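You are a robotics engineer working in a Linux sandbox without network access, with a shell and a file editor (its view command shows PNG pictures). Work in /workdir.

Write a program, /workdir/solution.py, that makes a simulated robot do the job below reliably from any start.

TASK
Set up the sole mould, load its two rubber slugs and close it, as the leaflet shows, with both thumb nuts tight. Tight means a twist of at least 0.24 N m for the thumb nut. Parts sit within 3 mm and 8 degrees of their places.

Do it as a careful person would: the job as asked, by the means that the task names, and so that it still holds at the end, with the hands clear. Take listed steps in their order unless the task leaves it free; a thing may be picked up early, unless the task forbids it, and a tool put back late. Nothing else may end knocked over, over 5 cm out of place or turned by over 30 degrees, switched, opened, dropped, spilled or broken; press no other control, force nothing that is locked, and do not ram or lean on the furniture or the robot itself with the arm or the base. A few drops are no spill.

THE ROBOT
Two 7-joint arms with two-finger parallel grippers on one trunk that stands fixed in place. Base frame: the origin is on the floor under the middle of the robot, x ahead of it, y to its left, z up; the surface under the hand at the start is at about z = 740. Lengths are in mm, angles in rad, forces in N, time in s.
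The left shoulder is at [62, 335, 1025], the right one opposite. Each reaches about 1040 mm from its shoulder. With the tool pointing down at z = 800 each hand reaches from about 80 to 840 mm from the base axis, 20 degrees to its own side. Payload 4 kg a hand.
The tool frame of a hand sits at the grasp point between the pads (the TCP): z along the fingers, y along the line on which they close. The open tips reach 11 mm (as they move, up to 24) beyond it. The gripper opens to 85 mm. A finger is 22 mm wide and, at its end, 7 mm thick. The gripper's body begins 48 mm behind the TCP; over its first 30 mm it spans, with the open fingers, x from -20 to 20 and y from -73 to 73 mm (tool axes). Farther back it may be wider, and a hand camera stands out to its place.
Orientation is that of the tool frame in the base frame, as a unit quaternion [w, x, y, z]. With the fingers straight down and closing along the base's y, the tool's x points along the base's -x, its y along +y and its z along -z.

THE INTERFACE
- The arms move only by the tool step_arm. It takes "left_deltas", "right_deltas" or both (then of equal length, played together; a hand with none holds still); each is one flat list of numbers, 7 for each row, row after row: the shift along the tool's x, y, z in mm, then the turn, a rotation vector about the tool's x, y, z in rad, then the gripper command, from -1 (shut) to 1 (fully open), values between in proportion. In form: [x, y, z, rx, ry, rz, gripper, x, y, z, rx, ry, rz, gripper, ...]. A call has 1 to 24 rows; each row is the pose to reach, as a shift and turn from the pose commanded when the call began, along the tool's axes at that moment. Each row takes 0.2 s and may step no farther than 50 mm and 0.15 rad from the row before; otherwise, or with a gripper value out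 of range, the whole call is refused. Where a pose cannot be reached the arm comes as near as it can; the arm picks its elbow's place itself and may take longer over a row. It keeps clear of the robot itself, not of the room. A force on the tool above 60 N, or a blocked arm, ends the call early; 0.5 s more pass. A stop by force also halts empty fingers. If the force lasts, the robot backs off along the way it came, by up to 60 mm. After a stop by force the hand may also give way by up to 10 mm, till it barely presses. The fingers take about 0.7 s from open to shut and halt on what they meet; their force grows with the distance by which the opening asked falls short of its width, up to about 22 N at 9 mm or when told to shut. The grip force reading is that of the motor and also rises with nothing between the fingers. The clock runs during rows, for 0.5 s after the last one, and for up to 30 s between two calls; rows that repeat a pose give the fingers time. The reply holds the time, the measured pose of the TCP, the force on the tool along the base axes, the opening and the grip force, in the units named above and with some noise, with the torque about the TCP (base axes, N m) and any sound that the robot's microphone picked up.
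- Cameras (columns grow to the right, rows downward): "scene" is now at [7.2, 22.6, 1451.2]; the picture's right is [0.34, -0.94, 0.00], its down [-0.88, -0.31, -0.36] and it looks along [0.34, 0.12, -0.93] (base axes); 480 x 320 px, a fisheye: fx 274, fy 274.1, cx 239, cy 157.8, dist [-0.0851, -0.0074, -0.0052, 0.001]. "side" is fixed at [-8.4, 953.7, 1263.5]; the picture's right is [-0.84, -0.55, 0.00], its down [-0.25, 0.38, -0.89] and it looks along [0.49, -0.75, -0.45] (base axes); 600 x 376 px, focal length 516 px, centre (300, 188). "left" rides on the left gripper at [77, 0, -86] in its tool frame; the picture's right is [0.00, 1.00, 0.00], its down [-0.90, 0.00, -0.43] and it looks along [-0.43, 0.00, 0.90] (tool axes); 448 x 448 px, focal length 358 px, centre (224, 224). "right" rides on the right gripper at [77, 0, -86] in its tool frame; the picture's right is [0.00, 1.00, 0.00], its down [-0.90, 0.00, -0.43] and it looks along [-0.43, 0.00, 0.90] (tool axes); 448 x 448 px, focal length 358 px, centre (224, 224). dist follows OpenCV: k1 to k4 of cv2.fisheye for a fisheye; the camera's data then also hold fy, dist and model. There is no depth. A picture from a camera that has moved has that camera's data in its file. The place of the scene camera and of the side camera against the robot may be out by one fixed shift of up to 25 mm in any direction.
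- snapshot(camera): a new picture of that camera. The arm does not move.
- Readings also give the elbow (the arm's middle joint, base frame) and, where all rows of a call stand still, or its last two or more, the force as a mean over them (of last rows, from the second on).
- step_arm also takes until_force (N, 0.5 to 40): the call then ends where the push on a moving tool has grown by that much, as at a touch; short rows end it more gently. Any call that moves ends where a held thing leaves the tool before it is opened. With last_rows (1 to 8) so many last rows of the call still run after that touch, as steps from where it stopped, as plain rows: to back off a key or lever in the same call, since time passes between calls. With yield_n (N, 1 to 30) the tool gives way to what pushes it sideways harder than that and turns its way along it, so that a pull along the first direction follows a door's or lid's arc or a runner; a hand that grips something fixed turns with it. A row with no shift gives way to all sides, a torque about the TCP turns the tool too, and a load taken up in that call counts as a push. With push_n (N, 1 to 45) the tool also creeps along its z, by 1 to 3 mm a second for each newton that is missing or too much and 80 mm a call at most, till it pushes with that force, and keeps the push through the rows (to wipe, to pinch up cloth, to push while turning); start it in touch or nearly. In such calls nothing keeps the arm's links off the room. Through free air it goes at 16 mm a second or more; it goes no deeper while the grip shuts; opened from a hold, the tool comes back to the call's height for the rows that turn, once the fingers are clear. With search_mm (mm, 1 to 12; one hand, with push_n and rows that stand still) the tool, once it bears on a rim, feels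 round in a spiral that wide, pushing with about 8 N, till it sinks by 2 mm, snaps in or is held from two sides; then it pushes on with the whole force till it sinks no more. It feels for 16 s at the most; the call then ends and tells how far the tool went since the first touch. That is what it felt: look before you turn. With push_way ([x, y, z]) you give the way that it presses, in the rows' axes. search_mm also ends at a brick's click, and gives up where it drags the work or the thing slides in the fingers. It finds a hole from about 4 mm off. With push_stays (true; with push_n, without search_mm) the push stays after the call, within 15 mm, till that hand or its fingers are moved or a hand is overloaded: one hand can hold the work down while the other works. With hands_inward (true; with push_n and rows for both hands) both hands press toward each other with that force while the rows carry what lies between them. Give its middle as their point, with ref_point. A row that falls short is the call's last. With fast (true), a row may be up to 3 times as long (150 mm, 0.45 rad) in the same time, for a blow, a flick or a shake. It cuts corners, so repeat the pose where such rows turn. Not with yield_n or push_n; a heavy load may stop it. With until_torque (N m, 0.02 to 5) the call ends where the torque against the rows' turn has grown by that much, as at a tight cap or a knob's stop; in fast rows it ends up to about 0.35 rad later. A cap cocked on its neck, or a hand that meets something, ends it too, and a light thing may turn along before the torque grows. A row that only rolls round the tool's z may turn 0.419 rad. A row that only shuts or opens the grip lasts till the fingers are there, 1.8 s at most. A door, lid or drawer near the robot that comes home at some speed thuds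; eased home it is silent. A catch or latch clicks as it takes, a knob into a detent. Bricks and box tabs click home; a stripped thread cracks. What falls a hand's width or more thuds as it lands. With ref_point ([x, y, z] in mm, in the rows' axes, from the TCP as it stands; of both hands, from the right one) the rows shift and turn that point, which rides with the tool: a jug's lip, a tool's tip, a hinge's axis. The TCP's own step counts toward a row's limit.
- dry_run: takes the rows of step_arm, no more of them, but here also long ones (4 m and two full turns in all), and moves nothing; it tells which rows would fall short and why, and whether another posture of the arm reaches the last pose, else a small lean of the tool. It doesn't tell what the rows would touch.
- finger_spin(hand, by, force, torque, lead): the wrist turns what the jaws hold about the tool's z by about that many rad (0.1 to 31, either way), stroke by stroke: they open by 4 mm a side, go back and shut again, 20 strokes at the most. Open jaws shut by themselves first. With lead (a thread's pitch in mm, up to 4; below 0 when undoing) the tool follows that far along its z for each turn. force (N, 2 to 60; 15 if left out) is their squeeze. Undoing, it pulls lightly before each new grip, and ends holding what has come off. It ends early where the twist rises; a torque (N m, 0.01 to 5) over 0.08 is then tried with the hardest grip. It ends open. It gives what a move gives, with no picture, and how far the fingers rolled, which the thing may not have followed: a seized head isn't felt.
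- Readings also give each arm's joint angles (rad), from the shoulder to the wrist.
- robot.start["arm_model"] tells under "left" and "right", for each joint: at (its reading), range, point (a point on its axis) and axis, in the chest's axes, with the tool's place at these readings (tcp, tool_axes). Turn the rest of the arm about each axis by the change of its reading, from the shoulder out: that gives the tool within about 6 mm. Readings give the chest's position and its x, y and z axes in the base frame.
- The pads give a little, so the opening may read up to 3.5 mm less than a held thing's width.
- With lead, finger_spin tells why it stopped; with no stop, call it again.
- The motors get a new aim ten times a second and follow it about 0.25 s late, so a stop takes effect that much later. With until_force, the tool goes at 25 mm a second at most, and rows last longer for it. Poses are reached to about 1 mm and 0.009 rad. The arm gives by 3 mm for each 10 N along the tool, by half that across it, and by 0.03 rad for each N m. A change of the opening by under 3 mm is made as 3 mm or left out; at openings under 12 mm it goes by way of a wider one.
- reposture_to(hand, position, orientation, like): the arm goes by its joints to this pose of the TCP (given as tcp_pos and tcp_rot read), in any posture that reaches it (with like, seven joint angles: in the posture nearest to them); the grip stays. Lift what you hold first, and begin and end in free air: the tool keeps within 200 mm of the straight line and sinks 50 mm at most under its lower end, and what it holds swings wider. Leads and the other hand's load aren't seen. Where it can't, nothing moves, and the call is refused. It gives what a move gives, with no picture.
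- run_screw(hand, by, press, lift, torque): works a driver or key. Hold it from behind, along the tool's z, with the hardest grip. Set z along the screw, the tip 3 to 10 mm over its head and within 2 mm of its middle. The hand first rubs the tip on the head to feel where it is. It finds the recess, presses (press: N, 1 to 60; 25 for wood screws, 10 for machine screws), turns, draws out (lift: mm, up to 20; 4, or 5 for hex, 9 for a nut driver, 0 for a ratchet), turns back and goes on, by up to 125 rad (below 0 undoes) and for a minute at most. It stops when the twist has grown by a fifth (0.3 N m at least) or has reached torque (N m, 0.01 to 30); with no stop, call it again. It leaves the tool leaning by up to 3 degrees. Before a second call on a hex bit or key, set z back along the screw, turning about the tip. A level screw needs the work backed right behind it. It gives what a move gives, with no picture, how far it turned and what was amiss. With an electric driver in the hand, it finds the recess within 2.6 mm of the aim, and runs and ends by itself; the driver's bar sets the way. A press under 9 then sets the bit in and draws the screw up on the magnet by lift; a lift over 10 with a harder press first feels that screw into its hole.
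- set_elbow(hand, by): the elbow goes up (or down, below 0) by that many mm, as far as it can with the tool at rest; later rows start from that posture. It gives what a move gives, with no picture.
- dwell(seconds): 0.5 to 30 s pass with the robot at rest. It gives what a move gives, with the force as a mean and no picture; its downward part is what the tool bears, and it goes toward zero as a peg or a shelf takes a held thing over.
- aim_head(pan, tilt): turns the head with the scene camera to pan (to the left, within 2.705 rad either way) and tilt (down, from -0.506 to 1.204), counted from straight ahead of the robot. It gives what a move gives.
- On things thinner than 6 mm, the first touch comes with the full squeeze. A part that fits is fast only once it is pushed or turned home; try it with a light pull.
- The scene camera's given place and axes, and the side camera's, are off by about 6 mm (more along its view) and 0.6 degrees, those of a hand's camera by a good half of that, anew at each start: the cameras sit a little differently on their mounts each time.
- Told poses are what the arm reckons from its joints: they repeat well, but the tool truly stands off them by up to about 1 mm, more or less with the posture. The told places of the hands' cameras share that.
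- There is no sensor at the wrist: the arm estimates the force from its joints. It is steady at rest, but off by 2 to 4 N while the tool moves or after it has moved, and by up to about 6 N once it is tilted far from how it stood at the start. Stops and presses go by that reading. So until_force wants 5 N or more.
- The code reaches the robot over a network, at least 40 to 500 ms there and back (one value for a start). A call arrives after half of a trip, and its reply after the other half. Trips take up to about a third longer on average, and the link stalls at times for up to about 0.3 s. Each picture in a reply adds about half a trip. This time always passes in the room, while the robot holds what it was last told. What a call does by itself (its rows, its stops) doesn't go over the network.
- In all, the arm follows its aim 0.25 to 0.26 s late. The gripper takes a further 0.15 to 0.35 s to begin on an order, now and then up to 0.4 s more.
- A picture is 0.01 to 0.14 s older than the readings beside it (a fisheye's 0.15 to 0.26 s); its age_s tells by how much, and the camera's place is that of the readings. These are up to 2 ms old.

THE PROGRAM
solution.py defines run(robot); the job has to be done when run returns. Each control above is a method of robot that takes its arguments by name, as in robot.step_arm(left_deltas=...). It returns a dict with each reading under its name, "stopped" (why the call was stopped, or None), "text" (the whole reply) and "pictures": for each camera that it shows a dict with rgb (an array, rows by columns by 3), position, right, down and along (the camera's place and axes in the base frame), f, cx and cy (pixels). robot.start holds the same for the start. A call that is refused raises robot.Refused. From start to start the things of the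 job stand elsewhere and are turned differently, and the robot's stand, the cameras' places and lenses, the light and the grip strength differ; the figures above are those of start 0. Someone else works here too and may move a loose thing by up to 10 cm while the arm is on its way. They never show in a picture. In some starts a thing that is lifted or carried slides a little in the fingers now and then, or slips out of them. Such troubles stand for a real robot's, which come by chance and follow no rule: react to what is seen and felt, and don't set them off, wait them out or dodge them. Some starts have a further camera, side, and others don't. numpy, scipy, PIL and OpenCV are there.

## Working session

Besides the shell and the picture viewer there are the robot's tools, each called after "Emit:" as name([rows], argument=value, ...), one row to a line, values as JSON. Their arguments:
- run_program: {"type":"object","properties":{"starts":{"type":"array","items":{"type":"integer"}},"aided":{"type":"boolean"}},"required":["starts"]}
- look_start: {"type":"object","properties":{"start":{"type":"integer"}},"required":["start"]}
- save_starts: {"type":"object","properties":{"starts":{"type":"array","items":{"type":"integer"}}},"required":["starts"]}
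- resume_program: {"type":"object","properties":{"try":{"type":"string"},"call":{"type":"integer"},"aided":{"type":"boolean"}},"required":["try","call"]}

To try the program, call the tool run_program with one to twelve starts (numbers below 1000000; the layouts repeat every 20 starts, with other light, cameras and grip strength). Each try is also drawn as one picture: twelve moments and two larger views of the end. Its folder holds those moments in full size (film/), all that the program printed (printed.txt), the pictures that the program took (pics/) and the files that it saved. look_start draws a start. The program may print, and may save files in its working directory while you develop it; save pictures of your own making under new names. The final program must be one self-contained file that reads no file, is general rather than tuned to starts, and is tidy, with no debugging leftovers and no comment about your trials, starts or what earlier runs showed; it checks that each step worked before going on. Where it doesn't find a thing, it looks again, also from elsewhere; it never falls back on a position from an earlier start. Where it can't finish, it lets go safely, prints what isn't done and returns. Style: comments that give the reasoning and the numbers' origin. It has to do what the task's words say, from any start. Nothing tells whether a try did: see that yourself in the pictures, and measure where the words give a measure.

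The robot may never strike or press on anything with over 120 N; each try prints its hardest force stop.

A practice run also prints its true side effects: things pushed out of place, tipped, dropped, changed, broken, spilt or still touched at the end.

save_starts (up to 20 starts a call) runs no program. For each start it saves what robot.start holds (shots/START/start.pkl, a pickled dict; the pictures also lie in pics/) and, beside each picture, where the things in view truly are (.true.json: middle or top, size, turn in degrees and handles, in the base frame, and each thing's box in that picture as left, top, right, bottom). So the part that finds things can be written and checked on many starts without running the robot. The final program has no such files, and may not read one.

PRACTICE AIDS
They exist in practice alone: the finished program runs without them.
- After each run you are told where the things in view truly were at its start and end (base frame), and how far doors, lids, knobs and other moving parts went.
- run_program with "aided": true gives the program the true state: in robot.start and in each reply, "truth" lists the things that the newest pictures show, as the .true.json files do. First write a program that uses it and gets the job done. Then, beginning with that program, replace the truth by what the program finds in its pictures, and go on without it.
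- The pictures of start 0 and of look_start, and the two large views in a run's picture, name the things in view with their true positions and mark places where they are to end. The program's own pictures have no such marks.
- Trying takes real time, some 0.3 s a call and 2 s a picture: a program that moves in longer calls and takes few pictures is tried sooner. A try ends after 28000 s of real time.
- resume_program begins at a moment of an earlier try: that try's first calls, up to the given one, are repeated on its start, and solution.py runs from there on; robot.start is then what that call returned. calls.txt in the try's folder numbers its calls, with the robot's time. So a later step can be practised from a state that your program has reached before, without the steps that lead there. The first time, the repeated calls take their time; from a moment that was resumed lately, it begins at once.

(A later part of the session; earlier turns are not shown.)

```bash
cd /workdir; cat src/e_hand.py src/f_plan.py
```

```text
# ----------------------------------------------------------------------------
# The arms
# ----------------------------------------------------------------------------
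UPPER_ARM, FOREARM, HAND_LENGTH = 421.0, 314.4, 309.4  # between the joints of arm_model
ROW_TURN = 7.0  # 24 such rows stay under half a turn, where a rotation vector would wrap


def surface(solids, step):
    points = []
    for solid in solids:
        spans = zip(solid.corners.min(0), solid.corners.max(0))
        grid = np.array(list(itertools.product(*[np.linspace(a, b, int((b - a) / step) + 2) for a, b in spans])))
        depth = -(grid @ solid.planes[:, :3].T + solid.planes[:, 3]).max(1)
        points += [solid.corners, grid[(depth > -0.1) & (depth < step / 3)]]
    return np.vstack(points)


# Palm, motor housing, camera and wrist in tool axes, measured in pictures of the hand.
BODY = surface([block((-20, 20), (-25, 25), (-79, -47)), block((-53, 40), (-38, 38), (-127, -79)),
                block((40, 99), (-16, 16), (-127, -79)), block((-50, 80), (-50, 50), (-360, -127))], 25)


@functools.lru_cache(None)
def finger_points(width):
    solids = finger_solids(width)
    return np.vstack([surface(solids[0::3] + solids[1::3], 7), surface(solids[2::3], 14)])


def headroom(relief, poses, width, margin):
    """Least height of the hand over all that is within margin of it, for each pose."""
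    return np.minimum(relief.headroom(poses, finger_points(round(width)), margin),
                      relief.headroom(poses, BODY, margin + 9) - 5)


def straight(start, end, step):
    distance, angle = gap(start, end)
    n = int(max(distance / step, angle / ROW_TURN)) + 1
    return [blend(start, end, (i + 1) / n) for i in range(n)]


def flight(start, end, via, extra_turn):
    """Poses from start to end, turning evenly about the vertical; at a via point the fingers hang down."""
    places = np.array([start[:3, 3], *via, end[:3, 3]])
    leans = np.array([swing(-UP, start[:3, 2]), *[np.zeros(3) for _ in via], swing(-UP, end[:3, 2])])
    upright = spin(-leans[0]) @ start[:3, :3]
    yaw = wrap(heading(spin(-leans[-1]) @ end[:3, 0]) - heading(upright[:, 0])) + extra_turn
    rows = np.maximum(norm(np.diff(places, axis=0)) / 35, norm(np.diff(leans, axis=0)) / 4) + 0.01
    knots = np.r_[0, np.cumsum(rows)] / rows.sum()
    fastest = abs(yaw) + (norm(np.diff(leans, axis=0)) / np.diff(knots)).max()
    s = np.linspace(0, 1, int(max(rows.sum(), fastest / ROW_TURN)) + 2)
    places, leans = [np.transpose([np.interp(s, knots, column) for column in a.T]) for a in (places, leans)]
    poses = np.tile(np.eye(4), (len(s), 1, 1))
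    poses[:, :3, 3], poses[:, :3, :3] = places, spin(leans) @ spin(np.outer(s * yaw, UP)) @ upright
    return poses


class Hand:
    def __init__(self, robot, side):
        self.robot, self.side = robot, side
        sign = 1 if side == "left" else -1
        self.shoulder = np.add(robot.start["chest position"], (62, 335 * sign, 0))
        self.park = pose((300, 580 * sign, 1020)) @ turn(z=-90) @ DOWN  # beyond the other hand's reach
        self.opening = 85.0
        self.load, self.span = None, 0.0  # the thing in the fingers, with its pose in tool axes, and its width
        self.read(robot.start)
        # A picture's told place strays from the told tool by up to 1.6 mm, so the camera is reckoned from the tool.
        picture = robot.start["pictures"][side]
        axes = Rotation.from_matrix(np.transpose([picture[axis] for axis in ("right", "down", "along")]))
        self.told_camera = self.camera = inv(self.pose) @ pose(picture["position"], axes.as_matrix())
        self.gains, self.pads = np.ones(3, np.float32), None

    def read(self, reply, aim=None):
        """Take the readings, and keep track of the commanded pose, from which all rows count.

        After an early end it is only known to be near the measured one. Joint
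        friction scatters single readings by 0.5 mm, so later ones are averaged in.
        """
        def reading(name):
            return np.array(reply[f"{self.side}_{name}"], float)

        self.pose = pose(reading("tcp_pos"), Rotation.from_quat(np.roll(reading("tcp_rot"), -1)).as_matrix())
        self.width, self.force, self.elbow = float(reading("gripper_width")), reading("contact_force"), reading("elbow")
        self.readings = 0 if aim is None else self.readings + 1
        self.aim = self.pose if aim is None else blend(aim, self.pose, max(1 / self.readings, 0.2))

    def posture(self, poses):
        """With the elbow up: its place, the wrist's distance, and the angles of the last three joints."""
        x, z = poses[..., :3, 0], poses[..., :3, 2]
        wrist = poses[..., :3, 3] - HAND_LENGTH * z - self.shoulder
        out, d = unit(wrist), np.clip(norm(wrist), 110, 735)[..., None]
        along = (UPPER_ARM ** 2 - FOREARM ** 2 + d ** 2) / (2 * d)
        elbow = along * out + np.sqrt(UPPER_ARM ** 2 - along ** 2) * unit(UP - out * out[..., 2:])
        forearm = unit(wrist - elbow)
        hinge = np.cross(forearm, z)
        return (elbow + self.shoulder, norm(wrist), angle_between(hinge, np.cross(UP, out)),
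                angle_between(forearm, z), angle_between(np.cross(z, hinge), x))

    def strain(self, poses):
        """0 for an easy pose, 1 near the arm's limits.

        The elbow's range allows 245 to 735 mm from shoulder to wrist; the wrist
        bends by 117 degrees and rolls by 175, and is singular when straight.
        """
        _, distance, twist, bend, roll = self.posture(poses)
        return np.max([(distance - 640) / 80, (330 - distance) / 70, (twist - 50) / 40, (bend - 95) / 17,
                       (35 - bend) / 20, (roll - 110) / 42, 0 * roll], axis=0)

    def play(self, poses, **options):
        """Run through poses, one to a row. Returns False if the arm did not get to the last."""
        for i in range(0, len(poses), 24):
            some = np.array(poses[i:i + 24])
            moves = inv(self.aim) @ some
            rows = np.c_[moves[:, :3, 3], np.radians(rotvec(moves[:, :3, :3])), [self.opening / 42.5 - 1] * len(some)]
            reply = self.robot.step_arm(**{f"{self.side}_deltas": rows.ravel().tolist()}, **options)
            early = reply["stopped"] or "push_n" in options or any("reach" in key for key in reply)
            self.read(reply, None if early else some[-1])
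            if self.load and self.width < self.span - 5:
                raise Dropped(f"the {self.load.shape.name} left the fingers")
            if early:
                return False
        return True

    def move(self, goal, step=15):
        """A short straight move through free air."""
        for _ in range(3):
            self.play(straight(self.aim, goal, step) + [goal])
            distance, angle = gap(self.pose, goal)
            if distance < 0.9 and angle < 0.6:
                return
            self.aim, self.readings = self.pose, 1
        if distance > 3 or angle > 2:
            raise Trouble(f"the {self.side} arm does not get to its pose")

    def feel(self, goal, force):
        """Go slowly to goal; True if something was met on the way. Short rows end it gently."""
        return not self.play(straight(self.aim, goal, 2.5), until_force=force)

    def sink(self, goal, force, slow=()):
        """Go straight down on to goal; True if something was met on the way.

        A stop takes effect 0.25 s late, so rows are short near the heights in slow, where a touch is likely.
        """
        heights = [self.aim[2, 3] - goal[2, 3]]
        while heights[-1] > 0:
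            heights.append(max(heights[-1] - (1.2 if any(-3 < heights[-1] - h < 5 for h in slow) else 3.5), 0))
        return not self.play([raised(goal, height) for height in heights], until_force=force)

    def grip(self, opening):
        self.opening = min(opening, 85.0)
        self.play([self.aim])

    def route(self, start, end, relief, load, width):
        """Poses that go up, across and down, no higher than needed; None if the arm cannot follow any.

        A load is carried low, so that a slip does no harm, but 40 mm up, which
        clears all but the tallest parts wherever they may have been put.
        Empty fingers stay above those too.
        """
        limit = max(1.1, *(self.strain(np.array([start, end])) + 0.1))
        middle = (start[:3, 3] + end[:3, 3]) / 2
        detours = [[middle + (x, y, 0)] for x in (0, -120, 120, -240) for y in (0, -120, 120)]
        found = []
        for via in [[]] + detours:
            for extra_turn in (0, 360, -360):
                poses = flight(start, end, via, extra_turn)
                if self.posture(poses)[-1].max() > 110 + 42 * limit + 10:
                    continue
                if load:
                    points = apply(load.pose, load.shape.edges[::2, :3])
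                    lift = np.maximum(14 - np.minimum(relief.headroom(poses, points, 21), headroom(relief, poses, width, 21)),
                                      TABLE + 40 - (poses[:, 2, :3] @ points.T + poses[:, 2, 3:]).min(1))
                else:
                    lift = np.maximum(20 - headroom(relief, poses, width, 21), TABLE + 100 - poses[:, 2, 3])
                apart = abs(np.subtract.outer(*[np.arange(len(poses))] * 2))
                poses[:, 2, 3] = (poses[:, 2, 3] + np.maximum(lift, 0) - 15 * np.maximum(apart - 1, 0)).max(1)
                if self.strain(poses).max() < limit:
                    found.append((len(poses) + lift.max() / 5, poses))
            if found and not via and lift.max() < 130:
                break
        if not found:
            return None
        poses = min(found, key=lambda entry: entry[0])[1]
        # The arm follows a row late; a repeated pose keeps it from cutting the corners.
        return straight(start, poses[0], 30) + list(poses) + [poses[-1]] + straight(poses[-1], end, 25) + [end]

    def travel(self, goal, relief):
        for _ in range(3):
            poses = self.route(self.aim, goal, relief, self.load, self.width)
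            if poses is None:
                break
            arrived = self.play(poses)
            # The arm lets its elbow drift, and then meets limits that it need not.
            if norm(self.posture(self.pose)[0] - self.elbow) > 70:
                self.read(self.robot.set_elbow(hand=self.side, by=200), self.aim if arrived else None)
            if arrived:
                distance, angle = gap(self.pose, goal)
                return self.move(goal) if distance > 0.9 or angle > 0.6 else None
        raise Trouble(f"the {self.side} arm finds no way")

    def picture(self):
        return self.robot.snapshot(camera=self.side)["pictures"][self.side]

    def view(self):
        return View(self.picture(), self)

    def viewpoint(self, point, height, relief, sides):
        """The cost and the pose of the best look at a point from that height.

        Sides are the headings in which the camera should best stand off the hand.
        """
        centred = DOWN @ shift(0.477 * height - 77, 0, 86 - height)  # the camera looks 25.5 degrees aslant
        yaws, leans = np.array(list(itertools.product(range(0, 360, 15), (0, -13, 13, -26, 26)))).T
        poses = np.array([pose(point) @ turn(z=yaw + 180) @ turn(y=lean) @ centred for yaw, lean in zip(yaws, leans)])
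        cramped = np.maximum(20 - headroom(relief, poses, 85, 21), 0)
        poses[:, 2, 3] += cramped
        sight = point + np.linspace(0.15, 1, 18)[:, None, None] * (poses[:, :3] @ (77, 0, -86, 1) - point)
        hidden = (relief.under(sight, 6) > sight[..., 2] + 5).any(0)
        strain = self.strain(poses)
        costs = (abs(wrap(np.subtract.outer(yaws, sides))).min(1) / 50 + abs(leans) / 26 + (leans < 0) * 0.3
                 + cramped / 30 + 3 * hidden + np.where(strain < 1, strain, np.inf))
        return costs.min(), poses[costs.argmin()]


# ----------------------------------------------------------------------------
# Which hand takes which part, how, and where to
# ----------------------------------------------------------------------------
class Seat:
    """A place in the mould. A part first meets its pins or holes at the height entry above it."""

    def __init__(self, shape, x, y, z, entry):
        self.shape, self.entry = shape, entry
        self.pose = shift(x, y, z) @ pose(shape.origin)


# The leaflet's steps. The insert goes first while there is room for the fingers
# on both its sides. A nut comes to rest on the start of the thread.
STEPS = [
    [Seat(INSERT, 0, 0, 0, 7)], [Seat(HEEL, 0, 0, 0, 7)], [Seat(TOE, 0, 0, 0, 7)],
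    [Seat(CORE_PIN, x, y, 0, 10) for x, y in CORE_HOLES],
    [Seat(SLUG, x, y, 10, 0) for x, y in ((-43.5, 0), (43.5, 0))],
    [Seat(GUIDE_PIN, x, y, -16, 16) for x, y in GUIDE_HOLES],
    [Seat(SILVER, 0, 0, 0, 42)], [Seat(RED, 0, 0, 0, 42)],
    [Seat(LID, 0, 0, 26, 34)],
    [Seat(COLLAR, x, y, 34, 26) for x, y in STUDS],
    [Seat(NUT, x, y, 51.5, 8.5) for x, y in STUDS],
]
ON_COLLARS = {start: Seat(NUT, x, y, 44, 0) for start, (x, y) in zip(STEPS[-1], STUDS)}

# Where the middle between the fingertips may go (x, y, z as drawn), the heading
# of the pads, the part's width there, and a cost. The tips stay 2 mm or more
# above whatever is beside the part in the mould.
HOLDS = {
    INSERT: [(0, 0, 2, 90, 23.8, 0), (0, 9, 2, 90, 23.8, 0.8), (0, -9, 2, 90, 23.8, 0.8), (0, -0.3, 2, 0, 54, 2.5)],
    HEEL: [(-42, -0.1, 2, 0, 47.6, 0), (-45, 0, 2, 90, 65, 2.5)],
    TOE: [(38, 0.1, 2, 0, 59.1, 0), (45, 3, 2, 90, 65, 2.5)],
    SILVER: [(0, 39.8, 13, 0, 26.5, 0), (-20, 38.6, 13, 0, 27, 1.5)],
    RED: [(0, -40.2, 13, 0, 25.3, 0), (-20, -39.2, 13, 0, 25.5, 1.5), (20, -41, 13, 0, 22.5, 1.5)],
    LID: [(0, 0, 26, 0, 16.1, 0)],
    CORE_PIN: [(0, 0, 12.5, 0, 9.9, 0), (0, 0, 16, 0, 9.9, 1), (5, 0, 12.5, 0, 9.9, 1), (-5, 0, 12.5, 0, 9.9, 1)],
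    GUIDE_PIN: [(0, 0, 32, 0, 9.9, 0), (0, 0, 43, 0, 9.9, 1)],
    SLUG: [(0, 0, 2.5, 0, 26, 0), (5, 0, 2.5, 0, 26, 1), (-5, 0, 2.5, 0, 26, 1)],
    COLLAR: [(0, 0, 2, 0, 23.3, 0), (5, 0, 2, 0, 23.3, 1), (-5, 0, 2, 0, 23.3, 1)],
    NUT: [(0, 0, 4, 0, 31.3, 0), (0, 0, 10.5, 0, 31.3, 1.5)],
}
PAD = 11.0  # half a finger's width


class Grip:
    """A way to hold a thing: the tool's pose in the thing's own axes."""

    def __init__(self, tool, width, cost=0.0):
        self.tool, self.width, self.cost = tool, width, cost


def make_grip(shape, x, y, z, yaw, pitch, width, cost):
    """A pitch leans the hand about the line on which it closes."""
    tips = pose(-shape.origin) @ shift(x, y, z) @ turn(z=yaw) @ turn(y=pitch) @ DOWN
    return Grip(tips @ shift(z=-tip(width)), width, cost)


def top_grips(shape):
    return [make_grip(shape, x, y, z + PAD * np.sin(np.radians(abs(pitch))), yaw + back, pitch, width, cost + abs(pitch) / 15)
            for x, y, z, yaw, width, cost in HOLDS[shape] for pitch in (0, -14, 14, -26, 26)
            for back in ((0, 180) if shape.repeats else (0,))]


def side_grips(shape):
    """For a round thing on its side. To stand it up, the hand leans one way in taking it and
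    the other way in setting it down; the pads' corners have to clear the table both times."""
    if shape.repeats:
        return []
    width, length, found = HOLDS[shape][0][4], shape.size[2], []
    for pitch in (35, 45, 55, 90, 135):
        sin, cos = np.sin(np.radians(pitch)), np.cos(np.radians(pitch))
        beyond = min(width / 2 - 1.2 - PAD * abs(cos), 4 * sin)
        z = max(1.5 + PAD * sin, length / 2 - 6 * cos)
        heights = {90: (length / 2, length / 2 - 5, length / 2 + 5), 135: (length - 1.5 - PAD * sin,)}.get(pitch, (z,))
        if shape is GUIDE_PIN and pitch < 90:
            heights = (17.5 + PAD * sin,)  # above the 16 mm that go into the base
        found += [make_grip(shape, -side * beyond, 0, z, 0, side * pitch, width, 3) for side in (-1, 1) for z in heights]
    return found


def twins(shape, T):
    """The poses in which a thing looks as it does in T."""
    if shape.repeats:
        return np.array([T @ turn(z=angle) for angle in range(0, 360, shape.repeats)])
    if 2 < lean(T) < 178:
        T = T @ turn(z=heading(T[2]))  # begin where the fingers close along a level line
    ends = (np.eye(4), UPSIDE_DOWN) if shape in (CORE_PIN, SLUG, COLLAR) else (np.eye(4),)
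    return np.array([T @ end @ turn(z=angle) for end in ends for angle in range(0, 360, 15)])


def backed_off(tools, distance):
    """Tool poses moved as steeply upwards as the pads can slide along what is between them."""
    closing = tools[..., :3, 1]
    out = tools.copy()
    out[..., :3, 3] += distance * unit(UP - closing * closing[..., 2:])
    return out


class Site:
    """Where a thing is to be taken or left, in any of some poses, with the fingers wider by any of spares."""

    def __init__(self, what, poses, others, spares, cost=0.0):
        self.what, self.poses, self.spares, self.cost = what, poses, spares, cost
        self.relief = Relief(others, around(poses[0, :3, 3], 130), 1.5)

    def room(self, tools, width):
        """By how much each tool pose may be out before a finger hits something, and the opening for it."""
        best, opening = np.full(len(tools), -1.0), np.zeros(len(tools))
        way = np.vstack([backed_off(tools, distance) for distance in (0, 15, 35)])
        for spare in self.spares:
            alive = self.relief.headroom(tools, finger_points(round(width)), 0) > 0.3
            for margin in (0, 1.5, 3, 4.5, 7.5):
                alive &= (self.relief.headroom(way, finger_points(round(width + spare)), margin) > 0.3).reshape(3, -1).all(0)
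                better = alive & (min(margin, spare / 2) > best)
                best[better], opening[better] = min(margin, spare / 2), width + spare
        return best, opening

    def stances(self, hands, grip, relief):
        """The thing's poses that allow this grip, the openings, and the costs for each hand."""
        tools = self.poses @ grip.tool
        strains = np.array([np.maximum(hand.strain(tools), hand.strain(raised(tools, 70))) for hand in hands])
        usable = (strains < 1).any(0) & (tools[:, 2, 2] < -0.5) & (relief.headroom(tools, BODY, 6) > 5)
        if not usable.any():
            return self.poses[:0], np.zeros(0), strains[:, :0]
        tools, strains = tools[usable], strains[:, usable]
        margin, opening = self.room(tools, grip.width)
        costs = self.cost + 5 / (1 + np.maximum(margin, 0)) + 3 * abs(tools[:, 2, 1]) + 1.5 * strains ** 2
        return self.poses[usable], opening, np.where((strains < 1) & (margin >= 0), costs, np.inf)


class Plan:
    def __init__(self, cost, hand, grip, thing, lying, opening, seat, goal):
        self.cost, self.hand, self.grip, self.thing, self.opening, self.seat = cost, hand, grip, thing, opening, seat
        self.lying, self.goal = lying, goal  # the thing's pose before and after
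        self.take, self.leave = lying @ grip.tool, goal @ grip.tool


def cheapest(hands, scene, sources, targets, choice):
    """The best plan to bring one of the sources to one of the targets by a choice of grips, or None."""
    relief, plans = Relief(scene.things()), []
    for grip in sorted(choice, key=lambda grip: grip.cost):
        if len(plans) > 8 and grip.cost + 1.5 > min(plan.cost for plan in plans):
            break
        takes = [(site, *site.stances(hands, grip, relief)) for site in sources]
        takes = [take for take in takes if np.isfinite(take[-1]).any()]
        leaves = [(site, *site.stances(hands, grip, relief)) for site in targets if takes]
        for (source, lying, opening, first), (target, goals, _, second) in itertools.product(takes, leaves):
            for i, hand in enumerate(hands):
                # Small turns and short ways are preferred, so a hand keeps to the plan that it has begun.
                tools = lying @ grip.tool
                costs = (grip.cost + first[i] + norm(tools[:, :3, 3] - hand.pose[:3, 3]) / 1500
                         + np.minimum(angle_between(tools[:, :3, 0], hand.pose[:3, 0]), 30) / 100)[:, None] + second[i]
                costs += angle_between(tools[:, None, :3, 0], (goals @ grip.tool)[:, :3, 0]) / 300
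                if np.isfinite(costs).any():
                    a, b = np.unravel_index(costs.argmin(), costs.shape)
                    plans.append(Plan(costs[a, b], hand, grip, source.what, lying[a], opening[a], target.what, goals[b]))
    for plan in sorted(plans, key=lambda plan: plan.cost)[:20]:
        load = Thing(plan.thing.shape, inv(plan.grip.tool))
        if plan.hand.route(plan.take, raised(plan.leave, 45), Relief(scene.things(plan.thing)), load, plan.grip.width):
            return plan
    return None


def free_sites(hands, scene, thing, rest):
    """Some level, empty places within easy reach of both hands, for a thing to wait in the given attitude."""
    others, shape = scene.things(thing), thing.shape
    relief, mould = Relief(others), scene.mould()
    lowest = cv2.erode(relief.height, relief.disc(6))
    spots = relief.grid[::6, ::6].reshape(-1, 2)
    spots = spots[scene.on_table(spots, shape.radius + 25)]
    reach = np.array([norm(spots - hand.shoulder[:2]) for hand in hands])
    awkward = (np.maximum(reach - 560, 0).sum(0) + 2 * np.maximum(370 - reach, 0).sum(0)) / 100
    sites = []
    for yaw in (0, 90, -90, 180) if shape.repeats else (0,):
        poses = np.tile(mould @ turn(z=yaw) @ rest, (len(spots), 1, 1))
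        level = relief.under(spots)
        poses[:, :3, 3] = np.c_[spots, level + shape.depth(rest)]
        points = shape.edges[::3, :3] @ poses[:, :3, :3].transpose(0, 2, 1) + poses[:, None, :3, 3]
        even = (level < TABLE + 10) & (lowest[relief.cells(points)].min(1) > level - 1)
        crowded = [relief.under(points, margin).max(1) > level + 1 for margin in (12, 24, 39, 60)]
        costs = np.where(even & ~crowded[0], awkward + np.dot((1.5, 0.7, 0.3), crowded[1:]), np.inf)
        costs += abs(yaw) / 90 + norm(spots - thing.place[:2]) / 600 + 0.2 * RANDOM.random(len(spots))
        for _ in range(4):
            i = costs.argmin()
            if np.isfinite(costs[i]):
                turns = [twins(shape, pose(poses[i, :3, 3], spin(angle * UP) @ poses[i, :3, :3]))
                         for angle in (range(0, 360, 45) if rest is ON_SIDE else (0,))]
                sites.append(Site(None, np.vstack(turns), others, (8,), costs[i]))
                costs[norm(spots - spots[i]) < 90] = np.inf
    return sites


def make_plan(hands, scene, things, seats):
    """Straight into a seat if one grip serves both ends; else to a place from which the next try is easier."""
    shape = things[0].shape
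    every = top_grips(shape) + side_grips(shape)
    sources = [Site(thing, twins(shape, thing.pose), scene.things(thing), (16, 10, 6)) for thing in things]
    others = [thing for thing in scene.things() if thing not in things]
    targets = [Site(seat, twins(shape, scene.mould() @ seat.pose), others, (7,)) for seat in seats]
    # A slanting grip is too rough for a seat, but a guide pin is too slim to be stood on the table.
    plan = seats and cheapest(hands, scene, sources, targets, every if shape is GUIDE_PIN else top_grips(shape))
    for rest, source in itertools.product(rests(shape)[:2], sources):
        if not plan and (rest is not ON_SIDE or lean(source.what.pose) > 50):
            plan = cheapest(hands, scene, [source], free_sites(hands, scene, source.what, rest), every)
    return plan
```

```bash
cd /workdir; cat dev/tail.py dev/lg.sh dev/ed.py dev/mk.sh dev/show.py dev/replay.py; cat dev/lib.py
```

```text
import pickle,time,os,traceback
class Rec:
    def __init__(s,r):
        s.r=r;s.start=r.start;s.Refused=r.Refused;s.n=0;s.t=0;s.f=open('replies.pkl','wb');s.truth=None;s.save('start',{},r.start)
    def save(s,name,kw,o):
        o=dict(o);o['pictures']={k:{**p,'rgb':cv2.imencode('.png',np.asarray(p['rgb']))[1]} for k,p in o.get('pictures',{}).items()}
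        pickle.dump((name,kw,o),s.f);s.f.flush()
    def __getattr__(s,name):
        def call(**kw):
            o=getattr(s.r,name)(**kw);s.n+=1;s.t=o.get('time_s',s.t);s.save(name,kw,o)
            if name=='snapshot': s.truth=o.get('truth')
            x=[k for k in o if not k.startswith(('left_','right_','chest','head','text','truth','time_s','pictures','stopped','fingers r','stops so','strokes','taken','stopped')) and 'allow a turn' not in k and o[k]!='row 1']
            st=o['stopped']
            if x or (st and 'changed by as much' not in st and name!='finger_spin'): note('reply',stopped=st and st[:110],extra={k:o[k] for k in x})
            return o
        return call
REC=None;LOG=None;NOTES=None;SAVED={}
def fmt(v):
    if isinstance(v,(list,tuple,np.ndarray)) and not isinstance(v,str): return '['+' '.join(fmt(x) for x in v)+']'
    if isinstance(v,(float,np.floating)): return f'{v:.2f}'.rstrip('0').rstrip('.') if abs(v)<1 else f'{v:.1f}'
    return str(v)
def pack(t): return (t.shape.name,t.pose.copy(),t.score)
def note(tag,thing=None,views=(),quiet=False,scene=None,hands=None,plan=None,**kw):
    if REC is None or quiet: return
    o=f'{REC.n} {REC.t:.0f}s {tag}'
    if thing:
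        o+=f' {thing.shape.name} s{thing.score:.2f}'
        if tag in('measure','cand'):o+=f' {fmt(thing.place)} t{lean(thing.pose):.0f}'
        tr=[t for t in REC.truth or [] if norm(thing.place-t['centre'])<12 and thing.shape.name.split()[0] in t['name']] if tag!='cand' else []
        if tr: o+=f" tru{fmt(thing.place-tr[0]['centre'])}t{tr[0].get('tilt')}"
    if plan:
        pit=angle_between(-plan.grip.tool[:3,2],UP);o+=f" {plan.hand.side} {plan.thing.shape.name} c{plan.cost:.1f} p{pit:.0f} o{plan.opening-plan.grip.width:.0f} {'seat' if plan.seat else 'RELAY'}{fmt(plan.goal[:2,3].round())}"
    if scene: o+=' '+fmt(scene.mould()[:3,3])+' '+' '.join(f'{sum(t.shape is s for t in scene.loose)}' for s in PARTS)+' fix'+fmt([t.score for t in scene.fixtures])
    o+=''.join(f' {k}={fmt(v)}' for k,v in kw.items());LOG.write(o+'\n');LOG.flush()
    for v in views:
        if not hasattr(v,'id'):
            v.id=len(SAVED);SAVED[v.id]=1;pickle.dump(('view',v.id,v.hand.side,cv2.imencode('.png',v.image)[1],None,v.f,v.centre,v.tool,v.width,v.hand.camera,v.hand.gains),NOTES)
    sc=JOB.scene
    pickle.dump(('note',o,thing and pack(thing),[v.id for v in views],[[pack(t) for t in l] for l in(sc.fixtures,sc.fitted.values(),sc.loose)],sc.rim,[(h.camera,h.gains) for h in JOB.hands],REC.truth),NOTES);NOTES.flush()
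_run=run;_Job=Job
def Job(robot):
    global JOB
    JOB=_Job(robot);return JOB
def run(robot):
    global REC,LOG,NOTES
    REC=Rec(robot);LOG=open('log.txt','w');NOTES=open('notes.pkl','wb');t=time.time();c=time.process_time()
    try: _run(REC)
    except Exception: LOG.write(traceback.format_exc());print('CRASH')
    finally: note('end',real=time.time()-t,cpu=time.process_time()-c)
# lg.sh run from to [pattern]
grep -v " cand " /workdir/runs/$1/log.txt | awk -v a=$2 -v b=$3 '$1>=a && $1<=b' | grep -E "${4:-.}" | sed 's/ ratings=.*//; s/ last=.*//; s/ want=[^ ]*//; s/ force=\[[^]]*\]//' | cut -d' ' -f1,3- | cut -c1-140
def sub(f,a,b):
    f='/workdir/'+f;s=open(f).read();assert s.count(a)==1,(f,a[:60],s.count(a));open(f,'w').write(s.replace(a,b))
def between(f,a,b,new):
    """replace from the start of a up to the start of b"""
    f='/workdir/'+f;s=open(f).read();assert s.count(a)==1,(f,a,s.count(a));i=s.index(a);j=s.index(b,i+1) if b else len(s);open(f,'w').write(s[:i]+new+s[j:])
cd /workdir
if [ $# -eq 0 ]; then cat src/*.py | grep -v '#DEV$' > solution.py; else cat src/*.py "$@" > solution.py; fi
python3 -c "import ast;ast.parse(open('/workdir/solution.py').read())"
exec(open('/workdir/dev/lib.py').read())
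# show.py run call[:tag] ... [-r radius] : pictures of notes with the fitted thing drawn in
a=sys.argv[1:];R=0;S=448;C=4
for k in('-r','-s','-c'):
    if k in a: i=a.index(k);v=float(a[i+1]);del a[i:i+2];R,S,C={'-r':(v,S,C),'-s':(R,int(v),C),'-c':(R,S,int(v))}[k]
ims=[];lab=[]
for x in a:
    if '_' in x: N=notes(x);continue
    c,_,tag=x.partition(':')
    for n in N:
        if n.call==int(c) and n.ids and (n.tag==tag or not tag and n.tag!='mould'):
            for v in n.views():
                v.clear();it=[(n.thing.shape,n.thing.pose)]
                ims.append(crop(v,it,n.thing.place,R,S) if R else cv2.resize(overlay(v,it),(S,S)));lab.append(f'{n.call} {n.tag}')
mont(ims,min(C,len(ims)),'/workdir/dev/o.png',labels=lab)
# replay.py RUN: runs ../solution.py against the recorded replies while the kinds of call agree
import sys,os,pickle,cv2,runpy,tempfile
R=[];f=open(f'/workdir/runs/{sys.argv[1]}/replies.pkl','rb')
while True:
    try: R.append(pickle.load(f))
    except Exception: break
for _,_,o in R:
    for p in o.get('pictures',{}).values(): p['rgb']=cv2.imdecode(p['rgb'],1)
class End(BaseException): pass
class Robot:
    start=R[0][2];i=0
    class Refused(Exception): pass
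    def __getattr__(s,name):
        def call(**kw):
            s.i+=1
            if s.i>=len(R) or R[s.i][0]!=name: raise End(f'diverges at {s.i}/{len(R)} {name}')
            return R[s.i][2]
        return call
d=tempfile.mkdtemp();os.chdir(d)
try: runpy.run_path('/workdir/solution.py')['run'](Robot())
except End as e: print(e)
os.system(f'grep -v " cand " {d}/log.txt | tail -{sys.argv[2] if sys.argv[2:] else 4} | cut -c1-170')
import glob,pickle,time,sys
sys.path.insert(0,'/workdir/dev')
for f in sorted(glob.glob('/workdir/src/*.py')): exec(compile(open(f).read(),f,'exec'))
from mont import mont
def note(*a,**k): pass
np.set_printoptions(suppress=True,linewidth=200,precision=2)
NOMINAL=pose((77,0,-86),spin([-20,-19.96,88.38]))
class FakeHand:
    def __init__(s,side): s.side=side;s.told_camera=s.camera=NOMINAL;s.gains=np.ones(3,np.float32);s.width=85
def quatpose(p,q): return pose(p,Rotation.from_quat(np.roll(q,-1)).as_matrix())
def survey(n):
    S=pickle.load(open(glob.glob(f'/workdir/runs/00[67]_start{n}/shots.pkl')[0],'rb'))
    H={k:FakeHand(k) for k in('left','right')};V=[];T={}
    for k in H: H[k].gains=colour_gains([x[1]['rgb'] for x in S if x[0]==k])
    for x in S:
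        H[x[0]].pose=quatpose(x[2],x[3]);V.append(View(x[1],H[x[0]]))
        for t in x[5] or []: T[(t['name'],tuple(t['centre']))]=t
    return H,V,list(T.values())
def overlay(view,items,s=1,gamma=0.8):
    im=cv2.resize((255*(view.image/255.)**gamma).astype(np.uint8),None,fx=s,fy=s,interpolation=cv2.INTER_CUBIC)
    for shape,T in items:
        seen,d,miss,P,_=view.match(unhidden(shape,T,view),T[None]);uv=view.pixels(P)[0][0]
        for p,k,dd in zip(uv,seen[0],d[0]):
            if k: cv2.circle(im,tuple(np.round((p+.5)*s-.5).astype(int)),0 if s<2 else 1,(255,0,255) if dd>1.2 else (0,255,255),-1)
    return im
def crop(view,items,centre,r,out=300,gamma=0.8):
    c=apply(inv(view.pose),centre);uv=view.pixels(c[None])[0][0];rp=r*view.f/c[2];s=out/(2*rp)
    A=np.array([[s,0,out/2-s*uv[0]],[0,s,out/2-s*uv[1]]]);im=cv2.warpAffine((255*(view.image/255.)**gamma).astype(np.uint8),A,(out,out),flags=cv2.INTER_CUBIC)
    for shape,T in items:
        seen,d,miss,P,_=view.match(unhidden(shape,T,view),T[None]);q=view.pixels(P)[0][0]*s+A[:,2]
        for p,k,dd in zip(q,seen[0],d[0]):
            if k: cv2.circle(im,tuple(np.round(p).astype(int)),1,(255,0,255) if dd>1.2 else (0,255,255),-1)
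    return im
def survey2(n,run='01[01]'):
    S=pickle.load(open(glob.glob(f'/workdir/runs/{run}_start{n}/shots.pkl')[0],'rb'))
    H={k:FakeHand(k) for k in('left','right')};V=[];T={}
    for k in H: H[k].gains=colour_gains([x[2]['rgb'] for x in S if x[1]==k and x[0]=='survey'])
    for x in S:
        H[x[1]].pose=x[3];H[x[1]].width=x[4];V.append(View(x[2],H[x[1]]));V[-1].tag=x[0]
        for t in x[5] or []: T[(t['name'],tuple(t['centre']))]=t
    return H,V,list(T.values())
NM={'core pin':CORE_PIN,'guide pin':GUIDE_PIN,'heel tread plate':HEEL,'toe tread plate':TOE,'size insert':INSERT,'rubber slug':SLUG,'red cavity half':RED,'silver cavity half':SILVER,'mould lid':LID,'clamp collar':COLLAR,'thumb nut':NUT}
BYNAME={s.name:s for s in (*PARTS,BASE,MAT,LEAFLET,CORE_RACK,GUIDE_RACK,LID_REST)}
STARTS=[20,21,22,23,25,26,27,28,29,31,32,35,36,38]
def cal(n,fresh=False):
    import os
    H,V,T=survey2(n);sc=Scene();f=f'/workdir/dev/cal{n}.pkl'
    if os.path.exists(f) and not fresh:
        F,M,sc.rim=pickle.load(open(f,'rb'));sc.fixtures=[Thing(BYNAME[a],b,c) for a,b,c in F]
        for k in H: H[k].camera=M[k]
    else:
        for h in H.values(): sight_pads(h,[v for v in V if v.tag=='survey' and v.hand is h])
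        sc.find_fixtures(list(H.values()),[v for v in V if v.tag=='survey']);sc.first=[h.camera for h in H.values()]
        W=[v for v in V if v.tag in('survey','calib')];sc.draw(W,[sc.fixtures[-1]]);sc.sight=calibrate(list(H.values()),W,sc.fixtures[:3])
        for t in sc.fixtures[3:]:
            if t.shape is not LID_REST: t.pose,*r=refine(t.shape,best_views(W,t,8),t.pose,FLAT,scale=2.5);t.score=score(*r)
        pickle.dump(([(t.shape.name,t.pose,t.score) for t in sc.fixtures],{k:h.camera for k,h in H.items()},sc.rim),open(f,'wb'))
    for v in V: v.clear()
    return H,V,T,sc
def scene(n):
    sc=Scene();F,M,sc.rim=pickle.load(open(f'/workdir/dev/cal{n}.pkl','rb'));sc.fixtures=[Thing(BYNAME[a],b,c) for a,b,c in F]
    sc.loose=[Thing(BYNAME[a],b,c) for a,b,c in pickle.load(open(f'/workdir/dev/loose{n}.pkl','rb'))];return sc
class FR:
    def __init__(s,n=0): s.start={'chest position':[0,0,1025],'pictures':{k:dict(right=[0,1,0],down=[.9,0,.43],along=[.43,0,-.9],position=[323,y,1086]) for k,y in(('left',400),('right',-200))}};[s.start.update({f'{k}_tcp_pos':p,f'{k}_tcp_rot':[0,0,1,0],f'{k}_gripper_width':85,f'{k}_contact_force':[0,0,0],f'{k}_elbow':[0,0,0]}) for k,p in(('left',[400,400,1000]),('right',[400,-200,1000]))]
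def desc(p):
    pit=angle_between(-p.grip.tool[:3,2],UP)
    return f"{p.hand.side[0]}{'' if p.seat else '*'}{p.cost:.0f}"+(f"p{pit:.0f}" if pit>1 else '')+(f"o{p.opening-p.grip.width:.0f}" if p.opening-p.grip.width<15 else '')
class Note: pass
def notes(run):
    f=open(glob.glob(f'/workdir/runs/{run}/notes.pkl')[0],'rb');raw={};N=[];cache={};import os;rc=f'/workdir/dev/recal_{run}.pkl';rc=pickle.load(open(rc,'rb')) if os.path.exists(rc) else None
    def view(i):
        if i not in cache:
            _,_,side,png,told,fo,c,tool,w,mount,gains=raw[i];h=FakeHand(side);h.pose=tool;h.width=w;h.camera=mount if told is None else inv(tool)@told@mount;h.gains=gains
            if rc: h.camera=rc[0][side]
            cache[i]=View(dict(rgb=cv2.imdecode(png,1),f=fo,cx=c[0]+.5,cy=c[1]+.5),h)
        return cache[i]
    un=lambda t:Thing(BYNAME[t[0]],t[1],t[2])
    while True:
        try: r=pickle.load(f)
        except Exception: break
        if r[0]=='view': raw[r[1]]=r;continue
        n=Note();n.text=r[1];n.call=int(r[1].split()[0]);n.tag=r[1].split()[2];n.thing=r[2] and un(r[2]);n.ids=r[3];n.views=lambda ids=r[3]:[view(i) for i in ids]
        n.scene=Scene();n.scene.fixtures,n.scene.fitted,n.scene.loose=[[un(t) for t in l] for l in r[4]];[setattr(t,'pose',p) for t,p in zip(n.scene.fixtures,rc[1] if rc else [])];n.scene.fitted=dict(enumerate(n.scene.fitted));n.scene.rim=r[5];n.cal=r[6];n.truth=r[7];N.append(n)
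    return N
def replies(run):
    f=open(glob.glob(f'/workdir/runs/{run}/replies.pkl')[0],'rb');R=[]
    while True:
        try: R.append(pickle.load(f))
        except Exception: return R
def rviews(run,upto=10**9,frm=0):
    """all snapshots of a run: (hands, views); view.call is the call's number"""
    H={k:FakeHand(k) for k in('left','right')};V=[]
    for i,(name,kw,o) in enumerate(replies(run)):
        if i>upto: break
        for k,h in H.items():
            if f'{k}_tcp_pos' in o: h.pose=quatpose(o[f'{k}_tcp_pos'],o[f'{k}_tcp_rot']);h.width=float(o[f'{k}_gripper_width'])
        if name=='snapshot' and i>=frm:
            k=kw['camera'];p=dict(o['pictures'][k]);p['rgb']=cv2.imdecode(p['rgb'],1);v=View(p,H[k]);v.call=i;v.truth=o.get('truth');V.append(v)
    return H,V
```

```bash
cd /workdir; grep -n "TROUBLE" runs/015_start49/log.txt | cut -c1-120; echo; grep -n "silver half" runs/015_start49/log.txt | head -3 | cut -c1-100
```

```text
208:406 861s TROUBLE text=the red half does not go into its place
286:468 996s TROUBLE text=the guide pin is not where it was
319:486 1046s TROUBLE text=the guide pin is not where it was
349:506 1094s TROUBLE text=the guide pin is caught in the mould
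377:525 1147s TROUBLE text=the guide pin is not where it was

2:63 138s cand silver half s0.82 [424.2 509.6 762.0] t0
166:361 774s plan left silver half c2.1 p0 o16 seat[515.0 220.0]
167:363 779s measure silver half s0.88 [424.2 509.2 761.9] t0 tru[-0.81 -0.79 -0.05]t0 joint=0.95 mo
```

```bash
cd /workdir; sh dev/lg.sh 015_start49 361 440 | grep -v " mould "; sh dev/lg.sh 015_start49 361 440 " mould " | cut -c1-100
```

```text
361 plan left silver half c2.1 p0 o16 seat[515.0 220.0]
363 measure silver half s0.88 [424.2 509.2 761.9] t0 tru[-0.81 -0.79 -0.05]t0 joint=0.95 moved=[0.01 -0.35 -0.05]
363 plan left silver half c1.8 p0 o16 seat[515.0 220.0]
366 grasp silver half s1.00 tru[-0.81 -0.79 -0.05]t0 short=0.83 width=26.0
369 load silver half s0.77 tru[-1.7 -0.3 -0.64]t0 rated=[0.77 0.81] off=[-0.32 -0.54 0.19 -0.22 -0.38 0.21]
371 near err=[0.29 -0.02 -0.24]
372 down err=[-0.31 -0.12 -0.14] width=26.0
375 seated silver half s0.91 tru[-1.4 0.42 -0.81]t0 off=[-0.02 -0.55 -0.39] turn=[-0.09 0.5 -0.46]
378 plan left red half c3.7 p14 o16 seat[462.0 220.0]
380 measure red half s0.82 [323.4 412.5 762.0] t0 tru[-0.57 -0.47 -0]t0 joint=0.83 moved=[0.13 -0.08 -0.77]
380 plan left red half c3.3 p14 o16 seat[462.0 220.0]
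383 grasp red half s1.00 tru[-0.57 -0.47 -0]t0 short=0.79 width=25.2
388 load red half s0.82 tru[-0.15 0.49 0.35]t2 rated=[0.72 0.82] off=[-1.7 0.28 2.3 0.07 -2.6 -1.9]
390 near err=[0.05 0.36 -0.48]
391 down err=[-0.05 0.56 20.0] width=25.2
392 load red half s0.75 tru[-0.96 1.1 -1.5]t4 rated=[0.47 0.75] off=[-0.18 0.04 0.31 -0.05 3.5 -0.03]
392 under low=14.2 high=24.8
394 rubbed err=[0.44 0.82 18.2] width=25.2
394 down err=[0.44 0.82 18.2] width=25.2
395 load red half s0.73 tru[-0.76 1.1 -1.2]t4 rated=[0.48 0.73] off=[0.17 0.02 -0.9 0.1 3.6 -0.02]
395 under low=13.8 high=23.9
397 rubbed err=[0.23 0.81 18.1] width=25.2
397 down err=[0.23 0.81 18.1] width=25.2
398 load red half s0.67 tru[-1.5 1.4 -1.1]t4 rated=[0.38 0.67] off=[-0.2 -0.02 -0.92 0.11 3.7 -0.55]
398 under low=13.7 high=24.2
400 rubbed err=[0.21 1.5 17.7] width=25.2
400 down err=[0.21 1.5 17.7] width=25.2
401 load red half s0.72 tru[-0.54 1.7 -0.6]t4 rated=[0.34 0.72] off=[0.3 -0.03 -1.1 0.2 4.4 -0.29]
401 under low=12.4 high=24.5
403 rubbed err=[-0.62 1.1 17.3] width=25.2
403 down err=[-0.62 1.1 17.3] width=25.2
404 load red half s0.68 tru[-1.2 1.6 -1.0]t5 rated=[0.34 0.68] off=[-0.05 -0.04 -0.84 0.2 4.1 -0.27]
404 under low=12.1 high=23.9
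406 rubbed err=[0.58 1.3 18.2] width=24.8
406 TROUBLE text=the red half does not go into its place
409 load red half s0.76 tru[-0.97 1.1 -1.1]t3 rated=[0.65 0.76] off=[0.16 -0.07 -0.12 0.25 2.3 0.09]
413 near err=[-0.1 0.58 -0.14]
414 down err=[0.1 -0.22 -0.34] width=24.8
423 base base s0.88 moved=[0.35 0.01]
423 seated size insert s0.75 tru[-1.6 0.21 0.67]t0 off=[0.83 0 1.0] turn=[0.22 0.48 -0.06]
423 seated heel plate s0.79 tru[-1.1 -1.0 0.55]t0 off=[1.1 -0.15 0.96] turn=[0.61 -0.7 -0.73]
423 seated toe plate s0.80 tru[-0.83 -0.81 0.97]t0 off=[0.86 0.34 1.4] turn=[0.62 0.36 -0.13]
423 seated core pin s0.74 tru[-1.3 -0.4 1.1]t0 off=[0.57 -0.84 1.3] turn=[0.37 -0.88 -0.02]
423 seated core pin s0.78 tru[-1.7 0.07 0.84]t0 off=[1.1 -0.36 1.0] turn=[0.37 -0.77 -0.02]
423 seated core pin s0.76 tru[-2.0 -1.1 0.92]t0 off=[1.3 -0.79 1.1] turn=[-0.11 -0.72 -0.02]
423 seated core pin s0.70 tru[-1.3 -0.42 0.98]t0 off=[0.61 0.29 1.2] turn=[-1.1 -0.76 -0.02]
423 seated slug s0.75 tru[-1.1 -0.83 0.59]t0 off=[1.5 -0.59 1.2] turn=[-0.36 -0.21 -0.02]
423 seated slug s0.82 tru[-1.1 -0.13 0.98]t0 off=[0.85 1.2 1.6] turn=[-0.39 0.04 -0.02]
423 seated guide pin s0.79 tru[-1.2 -0.11 0.78]t0 off=[1.2 -0.09 1.3] turn=[0.34 -0.39 -0.03]
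423 seated guide pin s0.69 tru[-1.6 0.13 0.02]t0 off=[1.2 -0.53 0.7] turn=[-0.01 -0.25 -0.03]
423 seated guide pin s0.67 tru[-1.6 -0.02 0.69]t0 off=[1.4 0.02 1.4] turn=[0.27 0.21 -0.03]
423 seated guide pin s0.64 tru[-2.1 0.1 0.18]t0 off=[1 -0.5 0.78] turn=[-0.01 0.24 -0.03]
423 seated silver half s0.89 tru[-1.3 0.43 0.14]t0 off=[0.88 -0.18 0.84] turn=[-0.3 -0.04 -0.38]
426 plan left red half c2.1 p0 o16 seat[462.0 220.0]
428 measure red half s0.81 [444.4 -45.2 762.0] t0 tru[-0.61 0.76 -0.02]t0 joint=0.9 moved=[0.25 -1.1 0.3]
428 plan left red half c1.8 p0 o16 seat[462.0 220.0]
432 grasp red half s1.00 tru[-0.61 0.76 -0.02]t0 short=0.28 width=25.2
437 load red half s0.77 tru[-1.3 -0.53 -0.27]t1 rated=[0.77 0.76] off=[0.08 0.49 0.2 0.18 -0.2 -0.24]
440 near err=[-0.03 0.5 0.13]
369 mould base s0.86 n=83 off=[0.17 -0.07 -0.4 0.09]
375 mould base s0.87 n=75 off=[0.25 0.02 -0.37 0.14]
388 mould base s0.75 n=33 off=[0.58 0.02 -0.37 0.04]
392 mould base s0.69 n=26 off=[0.25 0.27 -0.32 -0.03]
395 mould base s0.68 n=26 off=[0.54 0.27 -0.32 -0.03]
398 mould base s0.66 n=28 off=[0.72 0.46 -0.31 -0.02]
401 mould base s0.69 n=27 off=[0.78 0.46 -0.3 -0.05]
404 mould base s0.69 n=28 off=[0.64 0.46 -0.28 -0.09]
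423 mould base s0.83 n=210 off=[-0 0.8 -0.35 -0.02]
423 mould base s0.83 n=208 off=[-0.07 0.87 -0.4 0]
423 mould base s0.84 n=208 off=[-0.07 0.9 -0.45 0.01]
423 mould base s0.84 n=208 off=[-0.07 0.92 -0.49 0.02]
423 mould base s0.84 n=208 off=[-0.06 0.94 -0.52 0.02]
423 mould base s0.84 n=208 off=[-0.06 0.95 -0.55 0.02]
423 mould base s0.84 n=208 off=[-0.05 0.95 -0.57 0.02]
423 mould base s0.84 n=208 off=[-0.05 0.96 -0.58 0.02]
423 mould base s0.84 n=208 off=[-0.05 0.97 -0.59 0.02]
423 mould base s0.84 n=208 off=[-0.04 0.97 -0.61 0.03]
423 mould base s0.84 n=208 off=[-0.04 0.98 -0.62 0.03]
423 mould base s0.84 n=208 off=[-0.04 0.98 -0.63 0.03]
423 mould base s0.84 n=206 off=[-0.03 0.98 -0.64 0.03]
423 mould base s0.84 n=207 off=[-0.04 0.98 -0.64 0.03]
437 mould base s0.72 n=29 off=[0.05 0.98 -0.64 -0.06]
```

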